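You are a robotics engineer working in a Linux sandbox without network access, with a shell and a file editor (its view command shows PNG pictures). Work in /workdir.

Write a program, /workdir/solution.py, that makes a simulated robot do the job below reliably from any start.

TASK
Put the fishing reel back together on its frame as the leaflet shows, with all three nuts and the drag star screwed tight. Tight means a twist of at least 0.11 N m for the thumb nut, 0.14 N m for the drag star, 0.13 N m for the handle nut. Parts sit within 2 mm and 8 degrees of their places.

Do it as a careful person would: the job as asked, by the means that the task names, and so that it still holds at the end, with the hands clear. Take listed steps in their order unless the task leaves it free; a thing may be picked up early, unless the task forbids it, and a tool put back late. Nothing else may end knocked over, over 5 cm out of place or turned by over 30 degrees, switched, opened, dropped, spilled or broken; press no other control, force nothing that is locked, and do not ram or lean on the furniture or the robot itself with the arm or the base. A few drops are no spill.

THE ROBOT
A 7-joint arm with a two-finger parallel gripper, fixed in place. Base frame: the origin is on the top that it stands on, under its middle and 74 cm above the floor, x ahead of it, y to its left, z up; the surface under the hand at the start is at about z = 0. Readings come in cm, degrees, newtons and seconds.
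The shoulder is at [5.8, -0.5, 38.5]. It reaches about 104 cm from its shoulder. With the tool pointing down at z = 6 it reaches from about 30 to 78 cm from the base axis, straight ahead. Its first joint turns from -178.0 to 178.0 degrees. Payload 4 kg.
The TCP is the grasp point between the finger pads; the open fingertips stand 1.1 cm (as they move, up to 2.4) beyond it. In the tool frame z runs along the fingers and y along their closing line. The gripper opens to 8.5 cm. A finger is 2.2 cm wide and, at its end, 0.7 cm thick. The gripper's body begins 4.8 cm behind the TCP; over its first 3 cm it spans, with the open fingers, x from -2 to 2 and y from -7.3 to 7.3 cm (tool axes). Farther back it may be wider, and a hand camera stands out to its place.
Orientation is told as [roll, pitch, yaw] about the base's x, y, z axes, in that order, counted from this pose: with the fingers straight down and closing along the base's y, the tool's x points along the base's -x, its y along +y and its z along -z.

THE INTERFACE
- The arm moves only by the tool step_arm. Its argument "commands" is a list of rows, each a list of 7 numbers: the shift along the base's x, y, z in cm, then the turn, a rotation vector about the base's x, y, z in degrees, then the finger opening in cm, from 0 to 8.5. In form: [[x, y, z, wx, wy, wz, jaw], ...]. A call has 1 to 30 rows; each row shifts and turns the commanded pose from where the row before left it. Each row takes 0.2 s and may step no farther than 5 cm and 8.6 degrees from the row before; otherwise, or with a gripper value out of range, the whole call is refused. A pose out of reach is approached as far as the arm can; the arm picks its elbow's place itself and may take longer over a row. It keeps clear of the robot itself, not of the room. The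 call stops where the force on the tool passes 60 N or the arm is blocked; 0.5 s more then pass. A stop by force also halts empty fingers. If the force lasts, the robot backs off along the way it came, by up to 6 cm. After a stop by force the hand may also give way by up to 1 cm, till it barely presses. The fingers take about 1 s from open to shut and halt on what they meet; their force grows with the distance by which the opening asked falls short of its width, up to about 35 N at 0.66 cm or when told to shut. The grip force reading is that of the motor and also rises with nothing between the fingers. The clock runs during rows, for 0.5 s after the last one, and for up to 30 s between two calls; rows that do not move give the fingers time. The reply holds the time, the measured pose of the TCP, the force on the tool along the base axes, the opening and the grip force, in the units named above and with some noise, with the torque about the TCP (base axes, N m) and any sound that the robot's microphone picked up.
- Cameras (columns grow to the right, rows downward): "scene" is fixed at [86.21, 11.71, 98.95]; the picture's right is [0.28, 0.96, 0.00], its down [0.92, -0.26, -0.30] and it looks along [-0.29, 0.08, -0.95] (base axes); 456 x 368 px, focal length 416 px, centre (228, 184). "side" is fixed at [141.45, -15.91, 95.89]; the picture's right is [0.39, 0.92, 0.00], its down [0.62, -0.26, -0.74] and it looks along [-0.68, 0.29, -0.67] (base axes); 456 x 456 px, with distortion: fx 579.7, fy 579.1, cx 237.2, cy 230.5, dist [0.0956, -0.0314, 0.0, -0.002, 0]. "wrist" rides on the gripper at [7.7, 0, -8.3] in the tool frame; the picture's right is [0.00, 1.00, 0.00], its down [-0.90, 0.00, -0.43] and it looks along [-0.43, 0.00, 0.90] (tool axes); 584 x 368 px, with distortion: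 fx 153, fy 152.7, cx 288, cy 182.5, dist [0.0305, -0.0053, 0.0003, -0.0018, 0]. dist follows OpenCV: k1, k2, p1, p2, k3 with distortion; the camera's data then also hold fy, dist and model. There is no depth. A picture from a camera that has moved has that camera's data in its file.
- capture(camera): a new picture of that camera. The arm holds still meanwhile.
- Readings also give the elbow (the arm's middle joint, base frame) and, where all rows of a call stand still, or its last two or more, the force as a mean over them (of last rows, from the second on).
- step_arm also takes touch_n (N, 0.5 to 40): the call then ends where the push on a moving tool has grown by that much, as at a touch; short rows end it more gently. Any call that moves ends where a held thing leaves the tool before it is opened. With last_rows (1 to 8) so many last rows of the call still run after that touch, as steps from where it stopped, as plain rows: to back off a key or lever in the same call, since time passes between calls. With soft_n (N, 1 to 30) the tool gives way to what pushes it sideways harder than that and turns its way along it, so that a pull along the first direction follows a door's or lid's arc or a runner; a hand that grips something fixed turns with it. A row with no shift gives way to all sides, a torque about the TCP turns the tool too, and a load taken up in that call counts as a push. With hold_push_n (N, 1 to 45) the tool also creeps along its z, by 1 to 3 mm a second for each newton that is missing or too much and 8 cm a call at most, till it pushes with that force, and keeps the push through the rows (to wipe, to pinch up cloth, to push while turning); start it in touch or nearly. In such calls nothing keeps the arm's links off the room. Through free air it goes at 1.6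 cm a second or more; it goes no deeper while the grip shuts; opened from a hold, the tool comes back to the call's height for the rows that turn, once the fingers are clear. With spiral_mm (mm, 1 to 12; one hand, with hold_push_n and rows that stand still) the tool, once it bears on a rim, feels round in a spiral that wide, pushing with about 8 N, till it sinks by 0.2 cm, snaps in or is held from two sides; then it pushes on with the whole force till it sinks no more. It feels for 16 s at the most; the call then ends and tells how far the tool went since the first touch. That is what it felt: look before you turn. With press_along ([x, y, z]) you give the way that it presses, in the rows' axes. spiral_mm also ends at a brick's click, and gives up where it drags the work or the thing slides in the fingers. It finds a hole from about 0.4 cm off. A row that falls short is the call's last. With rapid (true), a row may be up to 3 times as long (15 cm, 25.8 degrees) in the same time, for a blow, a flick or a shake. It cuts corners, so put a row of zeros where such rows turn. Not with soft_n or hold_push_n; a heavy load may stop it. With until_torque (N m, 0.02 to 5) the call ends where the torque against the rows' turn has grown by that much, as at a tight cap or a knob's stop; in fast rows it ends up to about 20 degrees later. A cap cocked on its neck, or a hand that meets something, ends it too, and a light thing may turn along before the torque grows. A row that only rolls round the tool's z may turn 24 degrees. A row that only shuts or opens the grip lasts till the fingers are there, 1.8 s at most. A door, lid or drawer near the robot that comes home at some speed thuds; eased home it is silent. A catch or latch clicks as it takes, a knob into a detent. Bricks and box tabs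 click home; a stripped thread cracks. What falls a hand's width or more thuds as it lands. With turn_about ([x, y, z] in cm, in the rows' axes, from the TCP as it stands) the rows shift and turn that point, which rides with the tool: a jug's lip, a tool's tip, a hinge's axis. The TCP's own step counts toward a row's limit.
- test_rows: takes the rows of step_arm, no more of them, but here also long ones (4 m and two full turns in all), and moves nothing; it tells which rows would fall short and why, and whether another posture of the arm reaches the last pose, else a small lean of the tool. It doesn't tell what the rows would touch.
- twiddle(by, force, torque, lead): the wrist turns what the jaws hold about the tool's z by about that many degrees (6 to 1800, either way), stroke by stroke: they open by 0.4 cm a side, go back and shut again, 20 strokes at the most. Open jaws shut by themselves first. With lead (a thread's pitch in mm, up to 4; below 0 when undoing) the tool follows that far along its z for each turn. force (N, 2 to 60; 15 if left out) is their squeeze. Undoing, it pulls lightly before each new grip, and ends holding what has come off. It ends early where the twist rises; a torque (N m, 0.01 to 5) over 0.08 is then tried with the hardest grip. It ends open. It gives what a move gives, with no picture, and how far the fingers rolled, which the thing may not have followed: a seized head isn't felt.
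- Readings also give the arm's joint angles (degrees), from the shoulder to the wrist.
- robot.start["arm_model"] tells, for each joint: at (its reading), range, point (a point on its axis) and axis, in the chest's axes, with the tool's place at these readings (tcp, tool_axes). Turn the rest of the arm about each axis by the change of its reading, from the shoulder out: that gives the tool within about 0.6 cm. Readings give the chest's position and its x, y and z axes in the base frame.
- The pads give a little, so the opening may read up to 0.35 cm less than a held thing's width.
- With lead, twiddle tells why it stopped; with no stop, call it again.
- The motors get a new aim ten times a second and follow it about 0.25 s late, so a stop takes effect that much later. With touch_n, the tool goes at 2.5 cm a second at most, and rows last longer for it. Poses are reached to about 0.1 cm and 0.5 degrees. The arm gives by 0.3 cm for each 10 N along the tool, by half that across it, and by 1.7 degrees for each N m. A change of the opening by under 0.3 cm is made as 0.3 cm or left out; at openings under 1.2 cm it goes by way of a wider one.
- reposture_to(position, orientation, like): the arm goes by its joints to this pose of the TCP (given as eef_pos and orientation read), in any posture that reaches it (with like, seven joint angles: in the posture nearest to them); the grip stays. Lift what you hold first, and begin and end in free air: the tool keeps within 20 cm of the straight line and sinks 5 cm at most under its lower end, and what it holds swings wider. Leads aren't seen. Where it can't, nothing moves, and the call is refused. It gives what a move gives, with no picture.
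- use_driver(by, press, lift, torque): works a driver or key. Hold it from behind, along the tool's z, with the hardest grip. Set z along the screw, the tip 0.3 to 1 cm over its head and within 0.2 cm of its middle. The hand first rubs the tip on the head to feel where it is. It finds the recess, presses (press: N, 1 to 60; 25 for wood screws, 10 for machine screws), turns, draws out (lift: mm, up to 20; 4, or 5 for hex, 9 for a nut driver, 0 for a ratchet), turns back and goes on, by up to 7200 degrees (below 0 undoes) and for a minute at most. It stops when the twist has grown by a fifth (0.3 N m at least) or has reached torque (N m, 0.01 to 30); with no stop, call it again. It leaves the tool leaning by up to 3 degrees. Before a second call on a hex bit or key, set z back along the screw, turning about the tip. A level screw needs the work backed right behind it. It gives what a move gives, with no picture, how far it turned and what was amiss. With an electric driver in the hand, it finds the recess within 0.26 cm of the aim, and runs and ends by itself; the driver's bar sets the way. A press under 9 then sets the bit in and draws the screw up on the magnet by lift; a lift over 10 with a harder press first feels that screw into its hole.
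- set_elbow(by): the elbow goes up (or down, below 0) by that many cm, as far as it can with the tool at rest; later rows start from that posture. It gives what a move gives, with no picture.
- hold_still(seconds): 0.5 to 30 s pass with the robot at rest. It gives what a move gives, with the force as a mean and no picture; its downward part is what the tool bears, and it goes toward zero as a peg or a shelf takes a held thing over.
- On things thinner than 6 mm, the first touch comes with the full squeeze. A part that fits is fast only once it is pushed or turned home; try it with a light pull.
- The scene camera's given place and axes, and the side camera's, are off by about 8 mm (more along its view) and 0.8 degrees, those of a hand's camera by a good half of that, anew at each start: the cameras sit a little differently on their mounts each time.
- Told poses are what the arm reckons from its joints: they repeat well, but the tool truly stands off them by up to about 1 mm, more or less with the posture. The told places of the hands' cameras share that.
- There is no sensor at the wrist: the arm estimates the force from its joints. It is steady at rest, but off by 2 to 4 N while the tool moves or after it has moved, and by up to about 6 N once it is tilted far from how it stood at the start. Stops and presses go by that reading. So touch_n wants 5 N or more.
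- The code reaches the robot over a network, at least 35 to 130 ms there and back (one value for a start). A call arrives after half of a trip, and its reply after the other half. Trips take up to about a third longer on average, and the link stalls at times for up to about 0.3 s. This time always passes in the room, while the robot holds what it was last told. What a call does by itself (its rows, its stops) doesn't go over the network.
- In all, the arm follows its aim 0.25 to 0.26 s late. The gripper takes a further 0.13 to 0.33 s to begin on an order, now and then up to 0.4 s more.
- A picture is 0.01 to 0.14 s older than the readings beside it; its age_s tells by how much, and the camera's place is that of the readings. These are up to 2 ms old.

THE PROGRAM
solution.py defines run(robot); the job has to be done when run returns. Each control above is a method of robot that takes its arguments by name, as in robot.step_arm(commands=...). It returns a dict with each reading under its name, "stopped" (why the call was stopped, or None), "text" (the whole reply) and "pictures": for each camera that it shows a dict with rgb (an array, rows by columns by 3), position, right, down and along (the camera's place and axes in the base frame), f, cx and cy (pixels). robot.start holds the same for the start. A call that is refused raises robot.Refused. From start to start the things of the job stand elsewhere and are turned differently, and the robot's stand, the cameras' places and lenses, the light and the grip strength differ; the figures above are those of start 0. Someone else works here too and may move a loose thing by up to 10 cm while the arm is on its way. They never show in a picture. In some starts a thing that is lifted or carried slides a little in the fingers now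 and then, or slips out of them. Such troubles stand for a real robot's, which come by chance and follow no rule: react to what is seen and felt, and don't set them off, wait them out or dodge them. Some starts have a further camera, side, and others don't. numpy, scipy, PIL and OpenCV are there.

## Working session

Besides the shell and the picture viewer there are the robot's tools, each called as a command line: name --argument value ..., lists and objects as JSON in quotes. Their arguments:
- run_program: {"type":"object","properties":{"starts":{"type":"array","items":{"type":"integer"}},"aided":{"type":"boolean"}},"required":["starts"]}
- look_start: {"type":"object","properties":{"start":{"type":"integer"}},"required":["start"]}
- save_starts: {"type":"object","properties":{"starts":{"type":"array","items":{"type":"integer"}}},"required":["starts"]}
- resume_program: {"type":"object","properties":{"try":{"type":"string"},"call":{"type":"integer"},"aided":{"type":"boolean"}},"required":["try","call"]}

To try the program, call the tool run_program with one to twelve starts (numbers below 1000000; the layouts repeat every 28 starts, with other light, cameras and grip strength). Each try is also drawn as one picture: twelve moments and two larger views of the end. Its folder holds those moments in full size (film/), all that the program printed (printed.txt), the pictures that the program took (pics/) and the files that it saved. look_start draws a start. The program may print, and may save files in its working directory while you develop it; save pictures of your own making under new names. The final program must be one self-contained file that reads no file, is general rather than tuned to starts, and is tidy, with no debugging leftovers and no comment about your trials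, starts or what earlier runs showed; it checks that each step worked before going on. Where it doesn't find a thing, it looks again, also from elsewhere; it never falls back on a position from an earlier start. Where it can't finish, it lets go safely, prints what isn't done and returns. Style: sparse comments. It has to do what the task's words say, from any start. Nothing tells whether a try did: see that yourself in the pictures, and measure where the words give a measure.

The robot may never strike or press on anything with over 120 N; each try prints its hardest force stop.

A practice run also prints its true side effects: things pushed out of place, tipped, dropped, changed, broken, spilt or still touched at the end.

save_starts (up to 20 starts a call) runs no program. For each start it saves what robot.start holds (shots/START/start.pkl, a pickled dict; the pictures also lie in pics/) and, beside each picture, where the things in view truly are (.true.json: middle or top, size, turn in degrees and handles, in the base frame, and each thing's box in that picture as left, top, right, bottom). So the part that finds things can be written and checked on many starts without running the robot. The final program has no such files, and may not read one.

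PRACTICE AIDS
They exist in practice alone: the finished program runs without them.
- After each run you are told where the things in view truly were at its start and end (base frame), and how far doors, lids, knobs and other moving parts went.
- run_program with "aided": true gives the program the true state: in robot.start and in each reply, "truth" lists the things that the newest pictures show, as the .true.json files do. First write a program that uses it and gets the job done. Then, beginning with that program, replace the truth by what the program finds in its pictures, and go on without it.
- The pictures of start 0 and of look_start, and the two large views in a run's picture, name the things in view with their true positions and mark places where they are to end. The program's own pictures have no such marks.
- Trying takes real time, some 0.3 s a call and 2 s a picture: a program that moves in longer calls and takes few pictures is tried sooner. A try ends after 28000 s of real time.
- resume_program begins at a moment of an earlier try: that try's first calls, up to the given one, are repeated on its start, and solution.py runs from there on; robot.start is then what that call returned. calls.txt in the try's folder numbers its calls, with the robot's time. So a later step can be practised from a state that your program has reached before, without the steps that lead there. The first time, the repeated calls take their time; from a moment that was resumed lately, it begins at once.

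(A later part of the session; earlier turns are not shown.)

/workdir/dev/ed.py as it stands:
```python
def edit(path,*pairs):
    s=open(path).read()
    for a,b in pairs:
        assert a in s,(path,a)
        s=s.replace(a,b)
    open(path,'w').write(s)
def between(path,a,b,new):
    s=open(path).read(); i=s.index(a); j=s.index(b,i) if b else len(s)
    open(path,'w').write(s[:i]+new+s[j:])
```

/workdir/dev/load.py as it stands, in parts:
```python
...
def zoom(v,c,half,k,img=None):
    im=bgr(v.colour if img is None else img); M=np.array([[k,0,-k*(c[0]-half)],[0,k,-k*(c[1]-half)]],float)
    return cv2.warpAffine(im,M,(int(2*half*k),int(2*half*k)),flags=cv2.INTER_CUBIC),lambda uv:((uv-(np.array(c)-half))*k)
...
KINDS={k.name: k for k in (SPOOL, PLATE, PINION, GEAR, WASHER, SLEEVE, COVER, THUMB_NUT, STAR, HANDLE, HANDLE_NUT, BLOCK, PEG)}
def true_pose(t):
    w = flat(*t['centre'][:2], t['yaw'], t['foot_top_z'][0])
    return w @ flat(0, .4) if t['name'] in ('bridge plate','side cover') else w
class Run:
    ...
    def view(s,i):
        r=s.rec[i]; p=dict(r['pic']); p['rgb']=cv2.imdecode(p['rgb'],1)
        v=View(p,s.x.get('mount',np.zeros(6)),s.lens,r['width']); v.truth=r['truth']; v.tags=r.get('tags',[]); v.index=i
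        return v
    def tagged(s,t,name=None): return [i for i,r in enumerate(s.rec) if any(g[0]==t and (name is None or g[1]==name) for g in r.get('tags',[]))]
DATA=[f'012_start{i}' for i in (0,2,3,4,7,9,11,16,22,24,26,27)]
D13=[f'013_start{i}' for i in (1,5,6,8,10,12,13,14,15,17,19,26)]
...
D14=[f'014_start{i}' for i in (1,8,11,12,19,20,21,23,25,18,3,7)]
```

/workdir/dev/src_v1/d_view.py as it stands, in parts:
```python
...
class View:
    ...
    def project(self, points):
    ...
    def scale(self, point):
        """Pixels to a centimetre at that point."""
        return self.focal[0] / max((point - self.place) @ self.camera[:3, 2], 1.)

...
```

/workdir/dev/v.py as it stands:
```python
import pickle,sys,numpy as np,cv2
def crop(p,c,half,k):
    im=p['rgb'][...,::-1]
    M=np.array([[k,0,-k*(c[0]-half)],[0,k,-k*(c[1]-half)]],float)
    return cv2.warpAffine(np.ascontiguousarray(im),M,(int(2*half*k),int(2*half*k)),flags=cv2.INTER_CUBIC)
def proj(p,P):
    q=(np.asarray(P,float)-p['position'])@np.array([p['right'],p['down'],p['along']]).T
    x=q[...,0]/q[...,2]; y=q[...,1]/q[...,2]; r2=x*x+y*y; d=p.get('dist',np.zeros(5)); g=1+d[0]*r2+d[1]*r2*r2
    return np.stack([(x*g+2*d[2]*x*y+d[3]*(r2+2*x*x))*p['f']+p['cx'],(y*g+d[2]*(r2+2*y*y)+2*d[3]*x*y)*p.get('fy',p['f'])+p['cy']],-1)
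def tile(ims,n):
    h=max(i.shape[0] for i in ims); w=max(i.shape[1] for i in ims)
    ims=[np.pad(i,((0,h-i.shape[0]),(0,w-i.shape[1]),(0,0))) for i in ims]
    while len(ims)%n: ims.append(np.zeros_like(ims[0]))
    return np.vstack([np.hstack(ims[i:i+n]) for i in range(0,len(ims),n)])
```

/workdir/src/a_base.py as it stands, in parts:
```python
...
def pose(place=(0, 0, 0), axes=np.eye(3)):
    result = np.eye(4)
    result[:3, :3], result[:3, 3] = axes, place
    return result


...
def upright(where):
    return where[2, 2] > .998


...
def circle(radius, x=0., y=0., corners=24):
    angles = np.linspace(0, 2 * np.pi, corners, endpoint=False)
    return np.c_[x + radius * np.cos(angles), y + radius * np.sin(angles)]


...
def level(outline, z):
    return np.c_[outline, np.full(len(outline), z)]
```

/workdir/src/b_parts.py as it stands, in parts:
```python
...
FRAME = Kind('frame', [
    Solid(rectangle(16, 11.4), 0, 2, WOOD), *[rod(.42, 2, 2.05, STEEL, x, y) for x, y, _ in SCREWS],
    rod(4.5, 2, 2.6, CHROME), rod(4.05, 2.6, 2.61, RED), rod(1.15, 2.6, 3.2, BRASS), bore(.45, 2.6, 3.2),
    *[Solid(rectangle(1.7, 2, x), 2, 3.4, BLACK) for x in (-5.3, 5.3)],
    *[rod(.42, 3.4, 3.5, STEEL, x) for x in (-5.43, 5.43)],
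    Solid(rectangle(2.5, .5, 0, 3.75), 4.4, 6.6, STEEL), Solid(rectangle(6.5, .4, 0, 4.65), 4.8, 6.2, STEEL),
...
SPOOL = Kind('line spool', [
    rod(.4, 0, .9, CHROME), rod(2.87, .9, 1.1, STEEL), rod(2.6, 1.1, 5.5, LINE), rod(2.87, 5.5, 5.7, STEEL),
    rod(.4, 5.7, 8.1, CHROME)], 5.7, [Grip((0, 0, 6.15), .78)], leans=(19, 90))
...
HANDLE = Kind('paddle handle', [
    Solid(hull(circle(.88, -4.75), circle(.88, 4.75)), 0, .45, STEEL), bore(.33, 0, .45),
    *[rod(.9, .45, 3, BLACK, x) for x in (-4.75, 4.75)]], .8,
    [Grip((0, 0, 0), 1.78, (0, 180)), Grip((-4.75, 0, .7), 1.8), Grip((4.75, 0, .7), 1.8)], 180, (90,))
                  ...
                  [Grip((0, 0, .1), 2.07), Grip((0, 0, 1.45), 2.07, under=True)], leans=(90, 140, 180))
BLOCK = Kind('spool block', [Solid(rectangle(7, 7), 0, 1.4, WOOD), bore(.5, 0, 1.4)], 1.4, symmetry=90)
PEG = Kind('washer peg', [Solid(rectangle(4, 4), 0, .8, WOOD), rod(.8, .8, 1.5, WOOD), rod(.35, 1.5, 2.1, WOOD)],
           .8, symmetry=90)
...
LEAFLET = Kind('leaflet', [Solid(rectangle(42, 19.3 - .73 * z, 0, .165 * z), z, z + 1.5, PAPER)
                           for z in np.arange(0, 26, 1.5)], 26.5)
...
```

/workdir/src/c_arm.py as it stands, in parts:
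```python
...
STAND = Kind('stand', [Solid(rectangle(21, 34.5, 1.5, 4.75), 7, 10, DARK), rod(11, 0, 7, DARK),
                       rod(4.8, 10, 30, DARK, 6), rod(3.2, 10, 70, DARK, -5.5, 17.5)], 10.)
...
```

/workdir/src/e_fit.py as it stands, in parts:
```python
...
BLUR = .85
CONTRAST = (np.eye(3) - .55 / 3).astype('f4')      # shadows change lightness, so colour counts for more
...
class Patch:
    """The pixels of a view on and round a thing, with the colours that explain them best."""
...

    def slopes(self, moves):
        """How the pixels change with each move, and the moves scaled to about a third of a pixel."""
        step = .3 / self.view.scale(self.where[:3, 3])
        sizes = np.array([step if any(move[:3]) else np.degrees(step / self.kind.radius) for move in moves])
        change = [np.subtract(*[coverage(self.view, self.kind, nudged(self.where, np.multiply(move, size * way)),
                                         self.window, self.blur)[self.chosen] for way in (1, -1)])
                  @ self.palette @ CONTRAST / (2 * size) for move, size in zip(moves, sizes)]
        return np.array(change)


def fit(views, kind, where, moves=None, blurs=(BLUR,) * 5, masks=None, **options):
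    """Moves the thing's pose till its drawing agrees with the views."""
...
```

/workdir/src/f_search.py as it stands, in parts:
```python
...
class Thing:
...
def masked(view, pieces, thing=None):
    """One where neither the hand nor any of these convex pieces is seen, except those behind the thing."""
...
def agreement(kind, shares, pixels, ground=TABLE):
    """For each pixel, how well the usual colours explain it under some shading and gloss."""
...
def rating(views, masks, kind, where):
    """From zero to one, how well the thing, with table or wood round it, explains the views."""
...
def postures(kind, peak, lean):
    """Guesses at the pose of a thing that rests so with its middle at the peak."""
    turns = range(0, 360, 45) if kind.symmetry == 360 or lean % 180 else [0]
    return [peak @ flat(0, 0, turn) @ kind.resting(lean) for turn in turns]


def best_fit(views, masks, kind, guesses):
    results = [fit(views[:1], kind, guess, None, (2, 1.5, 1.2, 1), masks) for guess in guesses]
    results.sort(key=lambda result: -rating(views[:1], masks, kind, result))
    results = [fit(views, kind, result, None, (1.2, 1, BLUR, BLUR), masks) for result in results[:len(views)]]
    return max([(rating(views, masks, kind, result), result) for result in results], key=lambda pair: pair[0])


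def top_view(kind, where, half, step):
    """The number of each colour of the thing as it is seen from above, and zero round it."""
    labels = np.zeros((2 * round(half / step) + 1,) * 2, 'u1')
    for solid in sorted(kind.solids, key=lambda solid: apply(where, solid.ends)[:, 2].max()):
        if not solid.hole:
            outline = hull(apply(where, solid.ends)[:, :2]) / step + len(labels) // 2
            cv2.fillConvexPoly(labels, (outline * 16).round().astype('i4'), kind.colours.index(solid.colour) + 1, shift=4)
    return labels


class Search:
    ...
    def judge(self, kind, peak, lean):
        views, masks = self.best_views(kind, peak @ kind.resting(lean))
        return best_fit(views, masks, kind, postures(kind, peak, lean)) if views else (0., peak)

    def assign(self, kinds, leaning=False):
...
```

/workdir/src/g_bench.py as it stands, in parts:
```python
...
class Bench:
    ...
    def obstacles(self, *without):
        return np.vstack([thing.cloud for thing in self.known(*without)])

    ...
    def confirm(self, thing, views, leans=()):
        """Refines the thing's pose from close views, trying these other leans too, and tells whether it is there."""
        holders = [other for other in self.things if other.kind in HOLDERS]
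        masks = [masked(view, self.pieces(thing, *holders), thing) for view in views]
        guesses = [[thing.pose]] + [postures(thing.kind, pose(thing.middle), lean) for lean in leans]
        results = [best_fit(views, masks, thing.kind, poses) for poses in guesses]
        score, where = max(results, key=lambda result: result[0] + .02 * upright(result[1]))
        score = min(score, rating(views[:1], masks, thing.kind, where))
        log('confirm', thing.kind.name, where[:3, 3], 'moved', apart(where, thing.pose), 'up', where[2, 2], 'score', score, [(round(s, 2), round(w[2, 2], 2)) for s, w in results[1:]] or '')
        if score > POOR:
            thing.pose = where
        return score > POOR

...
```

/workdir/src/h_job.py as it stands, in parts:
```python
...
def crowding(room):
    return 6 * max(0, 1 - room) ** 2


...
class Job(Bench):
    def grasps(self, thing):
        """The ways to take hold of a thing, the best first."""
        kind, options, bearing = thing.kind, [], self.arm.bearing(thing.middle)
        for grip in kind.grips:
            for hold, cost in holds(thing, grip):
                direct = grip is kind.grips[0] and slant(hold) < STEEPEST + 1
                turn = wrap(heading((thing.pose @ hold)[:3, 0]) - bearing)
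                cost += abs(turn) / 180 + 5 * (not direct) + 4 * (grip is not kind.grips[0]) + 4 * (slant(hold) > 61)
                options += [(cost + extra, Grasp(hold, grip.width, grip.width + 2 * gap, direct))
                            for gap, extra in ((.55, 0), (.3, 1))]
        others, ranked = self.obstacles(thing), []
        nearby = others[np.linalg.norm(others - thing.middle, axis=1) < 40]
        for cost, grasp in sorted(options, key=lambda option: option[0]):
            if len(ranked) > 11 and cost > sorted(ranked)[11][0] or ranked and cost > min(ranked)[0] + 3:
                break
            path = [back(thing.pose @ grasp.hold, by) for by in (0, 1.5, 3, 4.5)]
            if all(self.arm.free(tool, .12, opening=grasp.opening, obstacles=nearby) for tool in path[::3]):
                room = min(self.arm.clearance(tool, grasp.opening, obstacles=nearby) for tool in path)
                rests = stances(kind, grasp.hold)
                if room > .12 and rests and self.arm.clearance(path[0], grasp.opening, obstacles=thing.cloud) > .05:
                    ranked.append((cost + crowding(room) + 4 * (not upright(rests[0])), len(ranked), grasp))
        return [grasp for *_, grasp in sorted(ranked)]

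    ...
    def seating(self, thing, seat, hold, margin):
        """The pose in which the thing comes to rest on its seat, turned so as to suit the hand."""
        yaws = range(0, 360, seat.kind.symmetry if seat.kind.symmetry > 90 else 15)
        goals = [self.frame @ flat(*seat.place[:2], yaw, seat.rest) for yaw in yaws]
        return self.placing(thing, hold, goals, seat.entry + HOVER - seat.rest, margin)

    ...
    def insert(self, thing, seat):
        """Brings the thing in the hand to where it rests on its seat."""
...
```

```bash
cd /workdir; cat dev/build.sh dev/devtail.py dev/m_main.py dev/m_drop.py dev/load.py dev/t_fallen.py dev/t_search.py dev/t_plan.py dev/ed.py; ls runs runs/* | head -150
```

```text
#!/bin/bash
# build.sh MAIN : development build
cd /workdir; cat src/[a-y]_*.py | sed 's/^def run(robot)/def real_run(robot)/' > solution.py; cat dev/devtail.py dev/$1 >> solution.py; python -m py_compile solution.py

# ======== development harness (not part of the final program)
import pickle as _pk, time as _tm, traceback as _tb
np.set_printoptions(precision=2, suppress=True, linewidth=200)
_LOG = open('log.txt', 'w'); _T0 = _tm.time(); _REC = []; _NOW = [0., 0]; _TRUTH = []
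def log(*a):
    print(f'[{_NOW[0]:.0f}s #{_NOW[1]} p{len(_REC)} r{_tm.time()-_T0:.0f}]', *[round(float(x), 3) if isinstance(x, (float, np.floating)) else x for x in a], file=_LOG, flush=True)
def tag(*a):
    if _REC: _REC[-1].setdefault('tags', []).append(a)
_SKIP = ('t:','eef_pos','orientation','force','wrist_torque','gripper_w','grip_force','joint','elbow','chest')
class Proxy:
    def __init__(s, robot):
        s._r = robot; s.start = robot.start; s.Refused = robot.Refused; s.last = robot.start
        _TRUTH[:] = robot.start.get('truth', [])
    def __getattr__(s, name):
        f = getattr(s._r, name)
        def call(**k):
            try: r = f(**k)
            except s._r.Refused as e:
                log('   .', name, 'REFUSED', str(e)[:200]); raise
            _NOW[1] += 1
            if 't' in r: _NOW[0] = r['t']
            if name == 'capture':
                p = dict(r['pictures'][k['camera']]); p['rgb'] = cv2.imencode('.png', p['rgb'])[1]
                _REC.append(dict(pic=p, truth=r.get('truth'), width=s.last['gripper_width'], call=_NOW[1], joints=s.last['joint angles']))
                _TRUTH[:] = r.get('truth') or []
            elif 'eef_pos' in r:
                s.last = r
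                t = [l for l in r['text'].split('\n') if not l.startswith(_SKIP)]
                o = {a: b for a, b in k.items() if a not in ('commands', 'position', 'orientation', 'like')}
                log('   .', name[:4], len(k.get('commands', ())), o or '', 'p', r['eef_pos'], 'o', r['orientation'], 'F', r['force'], 'w', r['gripper_width'], 'g', r['grip_force'], 'q', [round(x) for x in r['joint angles']], t or '')
            return r
        return call
def run(robot):
    try: dev_main(Proxy(robot))
    except Exception:
        log(_tb.format_exc()); print('EXC', _tb.format_exc()[-300:])
    finally:
        _pk.dump(dict(rec=_REC, start={k: v for k, v in robot.start.items()}, extra=globals().get('EXTRA')), open('rec.pkl', 'wb'))

EXTRA = {}
def dev_main(robot):
    job = Job(robot); EXTRA.update(lens=job.lens)
    views = job.find_frame(); EXTRA.update(mount=job.mount, frame=job.frame, leaflet=job.leaflet)
    job.survey(views)
    for seat in SEATS:
        job.complete(seat); log('DONE', seat.kind.name)
    job.arm.move(raised(job.arm.aim, 8))
    print('all done')

EXTRA = {}
def dev_main(robot):
    job = Job(robot); EXTRA.update(lens=job.lens)
    views = job.find_frame(); EXTRA.update(mount=job.mount, frame=job.frame, leaflet=job.leaflet)
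    job.survey(views)
    HANDLE.grip, HANDLE.spare_grips = Grip((4.75, 0, .1), 1.8), (Grip((-4.75, 0, .1), 1.8),)
    rng = np.random.default_rng(int(abs(job.frame[0, 3]) * 100)); used = []
    for seat, thing in zip(SEATS, job.things):
        for _ in range(3):
            try:
                job.take(thing, seat); break
            except Trouble as e:
                log('TROUBLE', e)
        if not job.carried: continue
        try:
            hold = inverse(job.held)
            for k in range(2):
                others = job.obstacles()
                spots = [s for s in job.spots if 35 < job.arm.distance(s) < 66 and -40 < job.arm.bearing(s) < 65]
                spot = max(spots, key=lambda s: min([np.linalg.norm((others - s)[:, :2], axis=1).min()] + [np.linalg.norm(u - s) * .8 for u in used]))
                goal = job.placing(thing.kind, hold, pose(spot + UP * rng.uniform(6, 19)) if k else raised(job.frame, 17), 1.5)
                job.carry(lambda: job.travel(goal @ hold))
                job.feel('hover')
            job.arm.grip(job.arm.width + 1.2); job.carried = job.arm.load = None; used.append(spot)
            log('LETGO', thing.kind.name, goal[:3, 3])
            job.arm.floor = SAFE_HEIGHT
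            for turn in (70, -70):
                job.look(spot, 27, job.arm.bearing(spot) + turn); tag('fallen', thing.kind.name, goal)
            job.arm.floor = 0
            ts = [t for t in _TRUTH if t['name'] == thing.kind.name]
            if ts:
                t = min(ts, key=lambda t: np.linalg.norm(np.array(t['centre'][:2]) - spot[:2]))
                log('FELL', t); used.append(np.r_[t['centre'][:2], 0])
                job.look(used[-1], 20); tag('lying', thing.kind.name, goal)
                thing.pose = flat(*t['centre'][:2])
        except Trouble as e:
            log('TROUBLE', e)
            if job.carried: job.arm.grip(8); job.carried = job.arm.load = None
        thing.fitted = True
        job.missing = lambda: []
    print('all done')
import sys,pickle,json,time,glob,os
for f in sorted(glob.glob('/workdir/src/[a-y]_*.py')): exec(compile(open(f).read(),f,'exec'))
sys.path.insert(0,'/workdir/dev')
from v import tile
np.set_printoptions(precision=3,suppress=True,linewidth=180)
def start(i): return pickle.load(open(f'/workdir/shots/{i}/start.pkl','rb'))
class Fake:
    def __init__(s,i): s.start=start(i)
def tool_of(r): return pose(r['eef_pos'],Rotation.from_euler('xyz',r['orientation'],degrees=True).as_matrix()@TOOL_DOWN)
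def bgr(c): return np.ascontiguousarray(np.clip(c*np.array([112,138,148]),0,255).astype('u1')[...,::-1])
def zoom(v,c,half,k,img=None):
    im=bgr(v.colour if img is None else img); M=np.array([[k,0,-k*(c[0]-half)],[0,k,-k*(c[1]-half)]],float)
    return cv2.warpAffine(im,M,(int(2*half*k),int(2*half*k)),flags=cv2.INTER_CUBIC),lambda uv:((uv-(np.array(c)-half))*k)
def poly(im,pts,col=(0,255,0)): cv2.polylines(im,[(np.asarray(pts)*16).round().astype('i4')],True,col,1,cv2.LINE_AA,4)
def log(*a): print(*a)
def tag(*a): pass
KINDS={k.name: k for k in (SPOOL, PLATE, PINION, GEAR, WASHER, SLEEVE, COVER, THUMB_NUT, STAR, HANDLE, HANDLE_NUT, BLOCK, PEG)}
def true_pose(t):
    w = flat(*t['centre'][:2], t['yaw'], t['foot_top_z'][0])
    return w @ flat(0, .4) if t['name'] in ('bridge plate','side cover') else w
class Run:
        d=pickle.load(open(f'/workdir/runs/{path}/rec.pkl','rb')); s.rec=d['rec']; s.start=d['start']; s.x=d['extra']; s.path=path
        s.lens=inverse(tool_of(s.start))@View(s.start['pictures']['wrist']).told
    def view(s,i):
        r=s.rec[i]; p=dict(r['pic']); p['rgb']=cv2.imdecode(p['rgb'],1)
        v=View(p,s.x.get('mount',np.zeros(6)),s.lens,r['width']); v.truth=r['truth']; v.tags=r.get('tags',[]); v.index=i
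        return v
    def tagged(s,t,name=None): return [i for i,r in enumerate(s.rec) if any(g[0]==t and (name is None or g[1]==name) for g in r.get('tags',[]))]
DATA=[f'012_start{i}' for i in (0,2,3,4,7,9,11,16,22,24,26,27)]

D13=[f'013_start{i}' for i in (1,5,6,8,10,12,13,14,15,17,19,26)]
def truth_of(v,k,near):
    ts=[t for t in v.truth or [] if t['name']==k.name]
    if not ts: return None
    t=min(ts,key=lambda t:np.linalg.norm(true_pose(t)[:3,3]-near[:3,3])); return true_pose(t),t
D14=[f'014_start{i}' for i in (1,8,11,12,19,20,21,23,25,18,3,7)]
exec(open('/workdir/dev/load.py').read())
log=lambda *a:None
ims=[]
for d in sys.argv[1:] or D14:
    r=Run(d); out=[]; t0=time.time()
    for i in r.tagged('lying'):
        g=r.rec[i]['tags'][0]; k=KINDS[g[1]]; views=[r.view(j) for j in (i-2,i-1,i)]
        T=[]
        for v in views[::-1]:
            for t in v.truth:
                if not any(u['name']==t['name'] and np.linalg.norm(np.subtract(u['centre'],t['centre']))<3 for u in T): T.append(t)
        ts=[t for t in T if t['name']==k.name]
        if not ts: continue
        t=min(ts,key=lambda t:np.linalg.norm(np.array(t['centre'][:2])-g[2][:2,3]))
        if t['centre'][2]<0 or (t['tilt']==0 and not k.leans): continue
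        pieces=Thing(FRAME,r.x['frame']).pieces+Thing(STAND,np.eye(4)).pieces+Thing(LEAFLET,r.x['leaflet']).pieces
        for u in T:
            if u is not t and u['name'] in KINDS: pieces+=Thing(KINDS[u['name']],true_pose(u)).pieces if u['tilt'] in(0,180) else [level(circle(KINDS[u['name']].radius+.5,*u['centre'][:2]),1)]
        s=Search(views,g[2][:2,3],27,pieces)
        opts=[(lean,*s.judge(k,p,lean)) for lean in (0,)+k.leans for p in s.peaks(k,lean)]
        best={}
        for lean,sc,w in opts:
            e=np.linalg.norm(Thing(k,w).middle[:2]-t['centre'][:2]); key=lean if e<2.5 else 'X'; best[key]=max(best.get(key,0),round(float(sc),2))
        win=max(best,key=best.get) if best else None
        ok=win not in(None,'X') and best[win]>FAIR and abs(win-(t['tilt'] if k.leans[-1:]==(180,) else t['tilt']%180))<8
        if not ok or t['tilt']%180: out.append(f"{'' if ok else 'BAD '}{k.name.split()[-1]} {t['tilt']} {best}")
        if opts and (not ok or t['tilt']%180):
            _,sc,w=max(opts,key=lambda o:o[1]); v=views[-1]; P=np.array(t['centre']); c=v.project(P); half=max(16,k.radius*v.scale(P)*1.6)
            im,f=zoom(v,c,half,75/half)
            for so in k.solids: poly(im,cv2.convexHull(f(v.project(apply(w,so.ends))).astype('f4'))[:,0])
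            im=im[:149,:149].copy(); cv2.putText(im,f"{d[9:]} {t['tilt']} {sc:.2f}",(2,12),0,.45,(0,255,255)); ims.append(im)
    print(d[9:],f'{time.time()-t0:.0f}s',' | '.join(out),flush=True)
cv2.imwrite('pics/m.png',tile(ims,8))
exec(open('dev/load.py').read())
ORDER=[COVER,SPOOL,PLATE,BLOCK,HANDLE,STAR,GEAR,WASHER,PEG,HANDLE_NUT,PINION,SLEEVE,THUMB_NUT,THUMB_NUT]
ims=[]
def show(s,k,w,txt):
    vs,ms=s.best_views(k,w); row=[]
    for v,m in zip(vs,ms):
        c=v.project(w[:3,3]); half=max(25,k.radius*v.scale(w[:3,3])*1.5)
        im,f=zoom(v,c,half,65/half,v.colour*(.6+.4*m[...,None])); poly(im,cv2.convexHull(f(v.project(apply(w,k.ends))).astype('f4'))[:,0]); row.append(im[:129,:129])
    while len(row)<3: row.append(np.zeros((129,129,3),'u1'))
    im=np.hstack(row); cv2.putText(im,txt+f' {rating(vs,ms,k,w):.2f}',(2,12),0,.45,(0,255,255)); ims.append(im)
for d in (sys.argv[1:] or DATA):
    r=Run(d); t0=time.time()
    views=[r.view(i) for i in [1,2,8]+r.tagged('survey')]
    T=[]
    for v in views:
        for t in v.truth:
            if not any(u['name']==t['name'] and np.linalg.norm(np.subtract(u['centre'],t['centre']))<1 for u in T): T.append(t)
    pieces=Thing(FRAME,r.x['frame']).pieces+Thing(STAND,np.eye(4)).pieces+Thing(LEAFLET,r.x['leaflet']).pieces
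    s=Search(views,r.x['frame'][:2,3],54,pieces)
    out=[]; T=[t for t in T if t['name'] in KINDS]
    for k,w,sc in s.assign([COVER,SPOOL,PLATE,BLOCK,HANDLE,STAR,GEAR,PEG,WASHER,HANDLE_NUT,PINION,SLEEVE,THUMB_NUT,THUMB_NUT]):
        name=k.name
        t=min([t for t in T if t['name']==name],key=lambda t:apart(true_pose(t),w),default=None); tp=true_pose(t) if t else np.eye(4)
        e=apart(tp,w); ey=wrap(heading(w[:3,0])-heading(tp[:3,0]),k.symmetry) if k.symmetry else 0
        if e<1: T.remove(t)
        else: show(s,k,w,d[9:]+' false '+k.name)
        out.append(f"{k.name.split()[-1]} {sc:.2f}"+(f' ERR {e:.2f} {ey:.0f}' if e>.4 or abs(ey)>5 else ''))
    for t in T: show(s,KINDS[t['name']],true_pose(t),d[9:]+' missed '+t['name']); out.append('MISSED '+t['name'])
    print(d[4:],f'{time.time()-t0:.0f}s',' | '.join(out),flush=True)
if ims: cv2.imwrite('pics/m.png',tile(ims,3))
exec(open('/workdir/dev/load.py').read())
for d in sys.argv[1:] or DATA:
    r=Run(d); i=int(d[9:]); j=Job(Fake(i)); j.frame,j.leaflet=r.x['frame'],r.x['leaflet']
    T=[]
    for x in r.rec[9:15]:
        for t in x['truth']:
            if not any(u['name']==t['name'] and np.linalg.norm(np.subtract(u['centre'],t['centre']))<1 for u in T): T.append(t)
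    for t in T:
        if t['name'] in KINDS: next(h for h in j.things if h.kind is KINDS[t['name']] and h.pose is None).pose=true_pose(t)
    out=[]
    for seat,th in zip(SEATS,j.things):
        t0=time.time(); G=j.grasps(th); t1=time.time(); g=next((g for g in G if g.direct and j.seating(seat,g.hold) is not None),None); t2=time.time()
        h=g or (G[0] if G else None)
        out.append(f"{seat.kind.name.split()[-1]}:"+('NONE' if not G else f"{np.degrees(np.arccos(-h.hold[2,2])):.0f}{'' if g else 'S'}")+(f'({t1-t0:.0f}+{t2-t1:.0f}s)' if t2-t0>3 else ''))
        th.pose=j.frame@pose(seat.place); th.fitted=True
    print(i,' '.join(out),flush=True)
def edit(path,*pairs):
    s=open(path).read()
    for a,b in pairs:
        assert a in s,(path,a)
        s=s.replace(a,b)
    open(path,'w').write(s)
def between(path,a,b,new):
    s=open(path).read(); i=s.index(a); j=s.index(b,i) if b else len(s)
    open(path,'w').write(s[:i]+new+s[j:])
runs:
002_start3
004_start25
005_start13
005_start19
006_start19
007_start19
008_start19
009_start19
010_start19
011_start19
012_start0
012_start11
012_start16
012_start2
012_start22
012_start24
012_start26
012_start27
012_start3
012_start4
012_start7
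012_start9
013_start1
013_start10
013_start12
013_start13
013_start14
013_start15
013_start17
013_start19
013_start26
013_start5
013_start6
013_start8
014_start1
014_start11
014_start12
014_start18
014_start19
014_start20
014_start21
014_start23
014_start25
014_start3
014_start7
014_start8

runs/002_start3:
pics

runs/004_start25:
calls.txt
film
film.png
pics
printed.txt
shots.pkl
solution.py

runs/005_start13:
calls.txt
film
film.png
pics
printed.txt
shots.pkl
solution.py

runs/005_start19:
calls.txt
film
film.png
pics
printed.txt
shots.pkl
solution.py

runs/006_start19:
calls.txt
film
film.png
pics
printed.txt
solution.py

runs/007_start19:
calls.txt
film
film.png
log.txt
pics
printed.txt
shots.pkl
solution.py

runs/008_start19:
calls.txt
film
film.png
log.txt
pics
printed.txt
solution.py

runs/009_start19:
calls.txt
film
film.png
log.txt
pics
printed.txt
shots.pkl
solution.py

runs/010_start19:
calls.txt
film
film.png
log.txt
pics
printed.txt
shots.pkl
solution.py

runs/011_start19:
calls.txt
film
film.png
log.txt
pics
printed.txt
shots.pkl
solution.py

runs/012_start0:
calls.txt
film
film.png
log.txt
pics
printed.txt
rec.pkl
solution.py

runs/012_start11:
calls.txt
film
film.png
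log.txt
```

```bash
cd /workdir; cat > dev/t_lean0.py <<'EOF'
exec(open('/workdir/dev/load.py').read())
log=lambda *a:None
cases=[]
def others(r,views,t):
    T=[]
    for v in views:
        for u in v.truth:
            if not any(w['name']==u['name'] and np.linalg.norm(np.subtract(w['centre'],u['centre']))<1.5 for w in T): T.append(u)
    pieces=Thing(FRAME,r.x['frame']).pieces+Thing(STAND,np.eye(4)).pieces+Thing(LEAFLET,r.x['leaflet']).pieces
    for u in T:
        if u['name'] in KINDS and not (u['name']==t['name'] and np.linalg.norm(np.subtract(t['centre'],u['centre']))<1.5) and u['name'] not in('spool block','washer peg'):
            pieces+=Thing(KINDS[u['name']],true_pose(u)).pieces if u['tilt'] in(0,180) else [level(circle(KINDS[u['name']].radius+.5,*u['centre'][:2]),1)]
    return pieces
for d in D14:
    r=Run(d)
    todo=[(i,(i,i-1,i-2)) for i in r.tagged('lying')]+[(i,(i-1,i)) for i in r.tagged('pre')]
    for i,idx in todo:
        g=r.rec[i]['tags'][0]; k=KINDS[g[1]]
        if not k.leans: continue
        views=[r.view(j) for j in idx]
        ts=[t for t in views[0].truth if t['name']==k.name]
        if not ts: continue
        t=min(ts,key=lambda t:np.linalg.norm(np.array(t['centre'][:2])-g[2][:2,3]))
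        if t['centre'][2]<0: continue
        if g[0]=='pre' and (k in(SPOOL,HANDLE) or len(cases)%2): continue
        pieces=others(r,views,t); P=np.r_[t['centre'][:2],0]
        masks=[masked(v,pieces,Thing(k,pose(P))) for v in views]
        res={lean:best_fit(views,masks,k,postures(k,pose(P),lean)) for lean in (0,)+k.leans}
        cases.append(dict(run=d,idx=idx,kind=k.name,tilt=t['tilt'],res=res,masks=[np.packbits(m>0) for m in masks],tag=g[0]))
    print(d,len(cases),flush=True)
pickle.dump(cases,open('dev/leans.pkl','wb'))
EOF
time python dev/t_lean0.py
```

```text
014_start1 7
014_start8 15
014_start11 19
014_start12 23
014_start19 25
014_start20 31
014_start21 39
014_start23 47
014_start25 53
014_start18 55
014_start3 57
014_start7 65
real	1m40.145s
user	1m39.589s
sys	0m0.455s
```

```bash
cd /workdir; cat > dev/t_lean1.py <<'EOF'
exec(open('/workdir/dev/load.py').read())
cases=pickle.load(open('dev/leans.pkl','rb')); runs={}
def gain(views,masks,k,w,sig):
    tot=0
    for v,m in zip(views,masks):
        p=Patch(v,k,w,m,ring=3)
        e0=((((p.pixels-p.palette[0])@CONTRAST))**2).sum(1); e1=(p.error**2).sum(1)
        tot+=p.weights@(np.log1p(e0/sig**2)-np.log1p(e1/sig**2))
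    return tot
def gain2(views,masks,k,w):
    tot=0
    for v,m in zip(views,masks):
        p=Patch(v,k,w,m,ring=3); z=np.zeros_like(p.shares); z[:,0]=1
        tot+=p.weights@(agreement(k,p.shares,p.pixels)-agreement(k,z,p.pixels))
    return tot
def gain3(views,masks,k,w,sig):
    tot=0
    for v,m in zip(views,masks):
        p=Patch(v,k,w,m,ring=3)
        def cost(model):
            s=np.clip((p.pixels*model).sum(1)/(model*model).sum(1),.6,1.1)
            return np.log1p(((p.pixels-model*s[:,None])**2).sum(1)/sig**2)
        tot+=p.weights@(cost(p.palette[:1].repeat(len(p.pixels),0))-cost(p.shares@p.palette))
    return tot
S=dict(rat=rating,g05=lambda *a:gain(*a,.05),g1=lambda *a:gain(*a,.1),g2=lambda *a:gain(*a,.2),agr=gain2,h03=lambda *a:gain3(*a,.03),h1=lambda *a:gain3(*a,.1))
print(list(S))
for c in cases:
    r=runs.get(c['run']) or Run(c['run']); runs={c['run']:r}
    k=KINDS[c['kind']]; views=[r.view(j) for j in c['idx']]; masks=[np.unpackbits(m)[:v.clear.size].reshape(v.clear.shape).astype('f4') for m,v in zip(c['masks'],views)]
    tilt=c['tilt'] if k.leans[-1]==180 else c['tilt']%180
    right=min(c['res'],key=lambda l:abs(l-tilt)); out=[]
    for n,f in S.items():
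        sc={l:f(views,masks,k,w) for l,(s,w) in c['res'].items()}
        o=max((l for l in sc if l!=right),key=sc.get); out.append(f"{100*(sc[right]-sc[o])/abs(sc[right]):5.0f}/{o:<3d}")
    print(f"{c['run'][9:]:>2} {c['tag']:5} {k.name:13} {c['tilt']:4.0f}",' '.join(out))
EOF
time python dev/t_lean1.py | sort -k3,4 -s
```

```text
 8 pre   pinion           0    -4/90     45/90     41/90     36/90     -1/90     44/90     37/90 
20 pre   pinion           0    -2/90     38/90     33/90     27/90      2/90     32/90     24/90 
21 pre   pinion           0     1/90     51/90     46/90     40/90      4/90     47/90     40/90 
23 pre   pinion           0     1/90     33/90     29/90     24/90      4/90     34/90     26/90 
 3 pre   pinion           0    -3/90     40/90     37/90     33/90      1/90     40/90     35/90 
 7 pre   pinion           0     6/90     50/90     44/90     38/90      9/90     44/90     34/90 
['rat', 'g05', 'g1', 'g2', 'agr', 'h03', 'h1']
 1 lying drag sleeve      0    38/107    69/107    66/107    65/107    51/107    80/107    72/107
 8 lying drag sleeve      0    36/107    66/107    61/107    59/107    48/107    75/107    68/107
11 lying drag sleeve    105    14/0     -39/0     -11/0      12/0      43/0      43/0      41/0  
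20 lying drag sleeve      0    37/107    56/107    52/107    50/107    49/107    68/107    59/107
21 lying drag sleeve      0    42/107    70/107    69/107    69/107    51/107    78/107    73/107
23 lying drag sleeve      0    45/107    59/107    54/107    50/107    58/107    71/107    62/107
25 lying drag sleeve      0    37/107    62/107    57/107    54/107    52/107    77/107    69/107
 7 lying drag sleeve      0    31/107    57/107    56/107    57/107    42/107    68/107    63/107
 1 lying handle nut       0    10/90      6/180     5/180     3/180    11/90      4/180     3/180
 8 lying handle nut       0    -2/90     -1/180    -1/180    -2/180     4/90     -4/180    -3/180
20 lying handle nut     135    23/90     20/180    20/180    21/180    21/0      16/180    18/180
21 lying handle nut       0     1/180    -2/180    -2/180    -2/180     3/180    -5/180    -3/180
23 lying handle nut       0    -2/90     -2/180    -2/180    -2/180     2/180    -4/180    -3/180
25 lying handle nut      90    19/140    19/140    16/140    11/140    21/0      12/140     6/140
 7 lying handle nut      90    10/140    17/180    14/180     7/140    11/140     7/140     1/140
 1 lying line spool       0    14/19      6/19      5/19      4/19     10/19      8/19      6/19 
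 8 lying line spool      90    37/19     70/19     64/0      72/0     -11/19    -17/19     49/0  
11 lying line spool       0    15/19      8/19      9/19     10/19      8/19      9/19      9/19 
12 lying line spool       0    12/19      5/19      5/19      6/19      9/19      6/19      6/19 
19 lying line spool       0    13/19      4/19      4/19      4/19      8/19      6/19      4/19 
20 lying line spool       0    13/19      3/19      3/19      3/19      8/19      6/19      5/19 
21 lying line spool       0    14/19      8/19      8/19      8/19      9/19      8/19      8/19 
23 lying line spool       0    12/19      5/19      5/19      5/19      8/19      6/19      5/19 
18 lying line spool       0    11/19      3/19      3/19      2/19      8/19      5/19      3/19 
 3 lying line spool       0    13/19      5/19      5/19      5/19     10/19      8/19      7/19 
 7 lying line spool       0    12/19      4/19      4/19      5/19      8/19      6/19      5/19 
 1 lying paddle handle    0  -136/90   -575/90   -537/90   -457/90   -107/90   -785/90   -179/90 
 8 lying paddle handle    0    49/90     58/90     59/90     62/90     87/90     93/90     95/90 
21 lying paddle handle    0   -63/90    -12/90    -35/90    -52/90    -92/90   -160/90   -257/90 
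23 lying paddle handle    0   -74/90   -635/90   -460/90   -348/90    -91/90   -333/90   -199/90 
25 lying paddle handle    0  -147/90  -2022/90   -909/90   -573/90   -105/90   -633/90    -85/90 
 7 lying paddle handle    0    54/90     73/90     72/90     72/90     78/90     87/90     90/90 
 8 lying pinion           0    13/90     41/90     36/90     32/90     15/90     45/90     35/90 
11 lying pinion           0     7/90     43/90     39/90     34/90     10/90     43/90     35/90 
20 lying pinion           0     3/90     36/90     31/90     26/90      6/90     36/90     25/90 
21 lying pinion           0    12/90     40/90     36/90     33/90     14/90     45/90     37/90 
23 lying pinion           0    11/90     31/90     26/90     21/90     14/90     36/90     25/90 
18 lying pinion           0    10/90     28/90     24/90     20/90     13/90     33/90     23/90 
 7 lying pinion           0     7/90     37/90     32/90     28/90     10/90     36/90     26/90 
 1 lying pinion          90    38/0      17/0      16/0      15/0      33/0      22/0      17/0  
19 lying pinion          90    45/0      20/0      19/0      19/0      37/0      19/0      18/0  
25 lying pinion          90    42/0      21/0      18/0      16/0      37/0      24/0      18/0  
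12 lying pinion         180    13/90     46/90     42/90     37/90     16/90     50/90     42/90 
 1 lying thumb nut        0    -2/48      1/180     2/180     2/180     1/48      3/180     2/180
 1 lying thumb nut        0     0/180     1/180     2/180     2/180     0/180     2/180     2/180
 8 lying thumb nut        0    -3/48      2/180     2/180     3/180    -0/48      3/180     2/180
 8 lying thumb nut       90    12/0      25/180    21/180    17/180    13/0      16/0      11/0  
11 lying thumb nut       90     7/48     13/180    14/0      12/0      13/0      13/0      10/0  
12 lying thumb nut        0    -0/180     2/180     2/180     2/180    -0/180     2/180     2/180
12 lying thumb nut        0     2/180     9/180     8/180     7/180     3/180    11/180     7/180
20 lying thumb nut       90    12/180    22/180    19/180    16/180    13/180    14/180     9/48 
21 lying thumb nut        0     1/180     1/180     2/180     2/180     1/180     2/180     2/180
21 lying thumb nut       90    11/0      22/0      20/0      17/0      15/180    14/0      10/0  
23 lying thumb nut        0     1/180     1/180     2/180     3/180     1/180     2/180     2/180
23 lying thumb nut       53   -19/90     28/90     20/90     11/90   -130/90     -4/90     -8/90 
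25 lying thumb nut        0     0/180     1/180     1/180     1/180     0/180     2/180     1/180
25 lying thumb nut        0     0/48      1/180     2/180     2/180     1/180     3/180     2/180
 7 lying thumb nut       90    10/48     19/180    16/180    12/180    12/180     8/0       5/0  
 7 lying thumb nut       90    10/0      15/0      14/0      12/0      12/0       7/0       6/0  
real	0m16.942s
user	0m16.647s
sys	0m0.436s
```

```bash
cd /workdir; rm -f pics/m.png; cat > dev/t_nut.py <<'EOF'
exec(open('/workdir/dev/load.py').read())
ims=[]
for d in D13[:4]+D14:
    r=Run(d)
    for tg in ('pre','grip','lying'):
      for i in r.tagged(tg,'handle nut')[:1]:
        if d[:3]=='014' and tg!='lying': continue
        v=r.view(i); ts=[t for t in v.truth if t['name']=='handle nut']
        if not ts: continue
        t=ts[0]; P=np.array(t['centre']); c=v.project(P); half=2*v.scale(P)
        im,f=zoom(v,c,half,100/half); im=im[:199,:199].copy()
        cv2.putText(im,f"{d[9:]} {tg} {t['tilt']}",(2,12),0,.45,(0,255,255)); ims.append(im)
print(t)
cv2.imwrite('pics/m.png',tile(ims,5))
EOF
python dev/t_nut.py
```

```text
{'name': 'handle nut', 'centre': [58.8, 15.5, 1.0], 'size': [2.1, 2.0, 1.8], 'yaw': 134.0, 'tilt': 90, 'foot_top_z': [-0.4, 2.4]}
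```

View /workdir/pics/m.png

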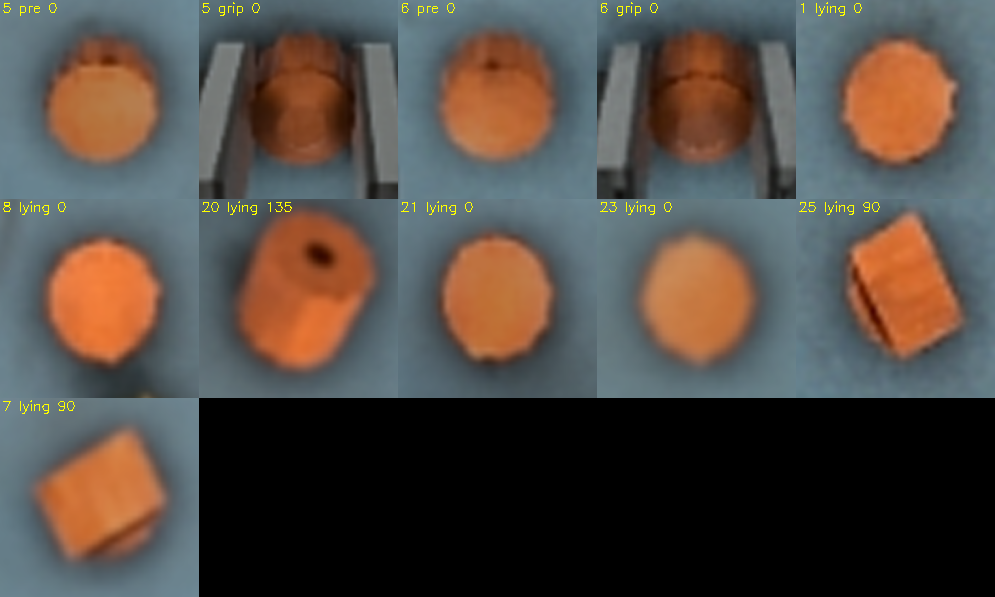

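```bash
cd /workdir; cat > /tmp/e.py <<'EOF'
import sys; sys.path.insert(0,'dev')
from ed import *
edit('src/e_fit.py',("""    def slopes(self, moves):
""","""    def gain(self):
        \"\"\"How much better the thing explains the pixels than the bare ground does.\"\"\"
        bare, drawn = [np.log1p((error ** 2).sum(1) / .2 ** 2)
                       for error in ((self.pixels - self.palette[0]) @ CONTRAST, self.error)]
        return self.weights @ (bare - drawn)

    def slopes(self, moves):
"""))
between('src/f_search.py','def best_fit(','def top_view(','''def ranked(views, masks, kind, poses):
    """The poses from the likeliest down; in doubt a thing is taken to be upright."""
    return sorted(poses, key=lambda where: -(1 + .04 * upright(where)) * sum(
        Patch(view, kind, where, mask, ring=3).gain() for view, mask in zip(views, masks)))


def best_fit(views, masks, kind, guesses):
    rough = ranked(views[:1], masks, kind, [fit(views[:1], kind, guess, None, (2, 1.5, 1.2, 1), masks) for guess in guesses])
    fine = [fit(views, kind, guess, None, (1.2, 1, BLUR, BLUR), masks) for guess in rough[:len(views)]]
    return ranked(views, masks, kind, fine)[0]


''')
edit('src/f_search.py',("""        return best_fit(views, masks, kind, postures(kind, peak, lean)) if views else (0., peak)
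""","""        where = best_fit(views, masks, kind, postures(kind, peak, lean)) if views else peak
        return rating(views, masks, kind, where), where
"""))
edit('src/g_bench.py',("""        results = [best_fit(views, masks, thing.kind, poses) for poses in guesses]
        score, where = max(results, key=lambda result: result[0] + .02 * upright(result[1]))
        score = min(score, rating(views[:1], masks, thing.kind, where))
""","""        where = ranked(views, masks, thing.kind, [best_fit(views, masks, thing.kind, poses) for poses in guesses])[0]
        score = min(rating(some, masks, thing.kind, where) for some in (views, views[:1]))
"""),(""", score, [(round(s, 2), round(w[2, 2], 2)) for s, w in results[1:]] or '')""",""", score, len(views), leans or '')"""))
edit('src/h_job.py',("others, ranked = self.obstacles(thing), []","others, good = self.obstacles(thing), []"),
("if len(ranked) > 11 and cost > sorted(ranked)[11][0] or ranked and cost > min(ranked)[0] + 3:","if len(good) > 11 and cost > sorted(good)[11][0] or good and cost > min(good)[0] + 3:"),
("ranked.append((cost + crowding(room) + 4 * (not upright(rests[0])), len(ranked), grasp))","good.append((cost + crowding(room) + 4 * (not upright(rests[0])), len(good), grasp))"),
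("in sorted(ranked)]","in sorted(good)]"))
edit('dev/t_plan.py',("j.seating(seat,g.hold)","j.seating(th,seat,g.hold,.1)"),("[i for","[i for") if False else ("for d in sys.argv[1:] or DATA:","log=lambda *a:None\nfor d in sys.argv[1:] or DATA:"))
EOF
python /tmp/e.py; (time python dev/t_search.py > /tmp/s1.txt 2>&1) 2>/tmp/t1.txt & time python dev/t_plan.py 012_start{0,2,3,4,7,9,11,16,22,24,26,27} 013_start{1,5,6,8,10,12,13,14,15,17,19} 014_start{18,20,21,23,25}; wait; cat /tmp/s1.txt /tmp/t1.txt
```

```text
0 spool:0 plate:0 pinion:16 gear:0 washer:0 sleeve:0 cover:0 nut:24 nut:8(7+1s) star:8S handle:38S nut:0
2 spool:0 plate:0 pinion:0 gear:0 washer:8 sleeve:8 cover:0 nut:0 nut:8(8+1s) star:30S handle:24 nut:0
3 spool:0 plate:16 pinion:0S gear:16 washer:30 sleeve:0 cover:0 nut:0 nut:0 star:0 handle:0 nut:16(8+1s)
4 spool:0 plate:0 pinion:0S gear:0 washer:0 sleeve:0 cover:0 nut:0 nut:0 star:0 handle:0 nut:16(3+1s)
7 spool:0 plate:0 pinion:0S gear:0 washer:8 sleeve:0 cover:16 nut:8(7+1s) nut:0 star:0 handle:8 nut:0
9 spool:0 plate:0 pinion:8(7+0s) gear:0 washer:0 sleeve:0 cover:0 nut:16 nut:0 star:8S handle:24 nut:0
11 spool:0 plate:0 pinion:8 gear:0 washer:0 sleeve:0 cover:0 nut:24(8+1s) nut:8(4+1s) star:60S handle:45S nut:0
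16 spool:0 plate:0 pinion:0S gear:0 washer:0 sleeve:0 cover:0 nut:0 nut:24 star:0 handle:24 nut:24
22 spool:0 plate:0 pinion:0 gear:0 washer:0 sleeve:0 cover:0 nut:8 nut:24 star:0 handle:0 nut:16(11+1s)
24 spool:0 plate:16 pinion:8(7+0s) gear:0 washer:0 sleeve:0 cover:0 nut:30 nut:0 star:30S handle:16 nut:0
26 spool:0 plate:0 pinion:0S gear:0 washer:0 sleeve:0 cover:0 nut:0 nut:0 star:0 handle:30S nut:0
27 spool:0 plate:38S pinion:0S gear:0 washer:24 sleeve:0 cover:0 nut:0 nut:0 star:0 handle:0 nut:0
1 spool:0 plate:8 pinion:0S gear:0 washer:0 sleeve:0 cover:8 nut:0 nut:0 star:24S handle:0 nut:0
5 spool:0 plate:0 pinion:0S gear:0 washer:0 sleeve:0 cover:0 nut:0 nut:0 star:24S handle:30 nut:8
6 spool:0 plate:0 pinion:8 gear:0 washer:0 sleeve:0 cover:0 nut:24 nut:8(7+1s) star:0 handle:0 nut:0
8 spool:0 plate:0 pinion:0 gear:0 washer:0 sleeve:24 cover:0 nut:0 nut:0 star:45S handle:0 nut:0
10 spool:0 plate:8 pinion:0S gear:0 washer:0 sleeve:0 cover:0 nut:0 nut:8 star:0 handle:0 nut:0
12 spool:0 plate:0 pinion:0S gear:0 washer:0 sleeve:0 cover:0 nut:24 nut:0 star:0 handle:24 nut:0
13 spool:0 plate:0 pinion:0S gear:0 washer:0 sleeve:16 cover:0 nut:0 nut:0 star:0 handle:0 nut:24(6+0s)
14 spool:0 plate:0 pinion:0 gear:8 washer:0 sleeve:0 cover:0 nut:0 nut:16(7+1s) star:16S handle:16 nut:16
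15 spool:0 plate:0 pinion:0S gear:0 washer:16 sleeve:24 cover:0 nut:0 nut:0 star:0 handle:0 nut:0
17 spool:8 plate:8 pinion:0S gear:0 washer:30 sleeve:0 cover:0 nut:0 nut:0 star:0 handle:0 nut:0
19 spool:0 plate:0 pinion:0 gear:0 washer:16 sleeve:0 cover:0 nut:16 nut:0 star:0 handle:0 nut:0
18 spool:0 plate:0 pinion:0S gear:0 washer:0 sleeve:16(7+1s) cover:0 nut:16 nut:8(6+1s) star:30S handle:8 nut:0
20 spool:0 plate:0 pinion:0S gear:0 washer:0 sleeve:16 cover:0 nut:0 nut:0 star:8S handle:0 nut:0
21 spool:0 plate:0 pinion:0 gear:0 washer:8 sleeve:0 cover:0 nut:0 nut:8 star:0 handle:30 nut:0
23 spool:0 plate:8 pinion:0S gear:0 washer:16 sleeve:8 cover:0 nut:8(8+1s) nut:0 star:0 handle:16 nut:0
25 spool:0 plate:0 pinion:0S gear:0 washer:24 sleeve:0 cover:0 nut:0 nut:16 star:24S handle:0 nut:8(3+1s)
start0 16s plate 0.71 | block 0.67 | star 0.75 | cover 0.64 | spool 0.70 | handle 0.61 | gear 0.69 | nut 0.70 | nut 0.68 | sleeve 0.66 | peg 0.60 | washer 0.60 | pinion 0.53 | nut 0.53
start2 38s plate 0.88 | handle 0.73 | star 0.81 | block 0.68 | sleeve 0.76 | gear 0.72 | nut 0.70 | nut 0.69 | peg 0.59 | washer 0.59 | nut 0.58 | spool 0.51 | pinion 0.52 | cover 0.41
start3 19s plate 0.77 | handle 0.74 | nut 0.82 | sleeve 0.80 | cover 0.69 | star 0.77 | block 0.69 | gear 0.74 | spool 0.66 | peg 0.60 | washer 0.60 | nut 0.65 | nut 0.59 | pinion 0.58
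start4 16s plate 0.79 | block 0.71 | cover 0.70 | sleeve 0.80 | handle 0.67 | spool 0.71 | star 0.69 | gear 0.65 | nut 0.63 | peg 0.56 | washer 0.56 | nut 0.61 | nut 0.77 | pinion 0.60
start7 20s plate 0.75 | sleeve 0.84 | cover 0.66 | block 0.66 | handle 0.62 | spool 0.69 | star 0.70 | gear 0.66 | nut 0.67 | peg 0.59 | washer 0.59 | nut 0.60 | nut 0.79 | pinion 0.63
start9 24s plate 0.78 | handle 0.76 | block 0.67 | sleeve 0.74 | gear 0.71 | star 0.69 | spool 0.63 | cover 0.56 | peg 0.55 | washer 0.55 | nut 0.84 | nut 0.50 | pinion 0.50 | nut 0.36
start11 21s plate 0.83 | block 0.69 | handle 0.64 | sleeve 0.76 | gear 0.75 | star 0.71 | cover 0.62 | spool 0.67 | peg 0.61 | washer 0.61 | nut 0.62 | nut 0.59 | pinion 0.59 | nut 0.52
start16 28s plate 0.83 | handle 0.68 | star 0.74 | block 0.64 | spool 0.65 | gear 0.68 | nut 0.70 | sleeve 0.68 | pinion 0.61 | nut 0.61 | cover 0.53 | peg 0.56 | washer 0.56 | nut 0.54
start22 19s plate 0.78 | handle 0.69 | block 0.69 | sleeve 0.78 | nut 0.78 | cover 0.64 | star 0.71 | peg 0.60 | washer 0.60 | gear 0.57 | spool 0.54 | nut 0.52 | nut 0.49 | pinion 0.43
start24 27s plate 0.79 | handle 0.76 | sleeve 0.81 | block 0.67 | gear 0.74 | nut 0.72 | nut 0.70 | peg 0.62 | washer 0.62 | spool 0.61 | star 0.63 | cover 0.51 | nut 0.54 | pinion 0.52
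start26 23s plate 0.82 | block 0.72 | nut 0.81 | star 0.77 | nut 0.78 | cover 0.65 | sleeve 0.76 | nut 0.69 | spool 0.61 | gear 0.60 | handle 0.57 | peg 0.52 | washer 0.52 | pinion 0.54
start27 23s plate 0.83 | handle 0.71 | star 0.78 | block 0.68 | nut 0.75 | spool 0.68 | sleeve 0.72 | gear 0.65 | nut 0.63 | pinion 0.62 | cover 0.53 | peg 0.57 | washer 0.57 | nut 0.60

real	4m35.547s
user	4m31.962s
sys	0m0.726s
real	6m30.277s
user	10m56.090s
sys	0m1.675s
```

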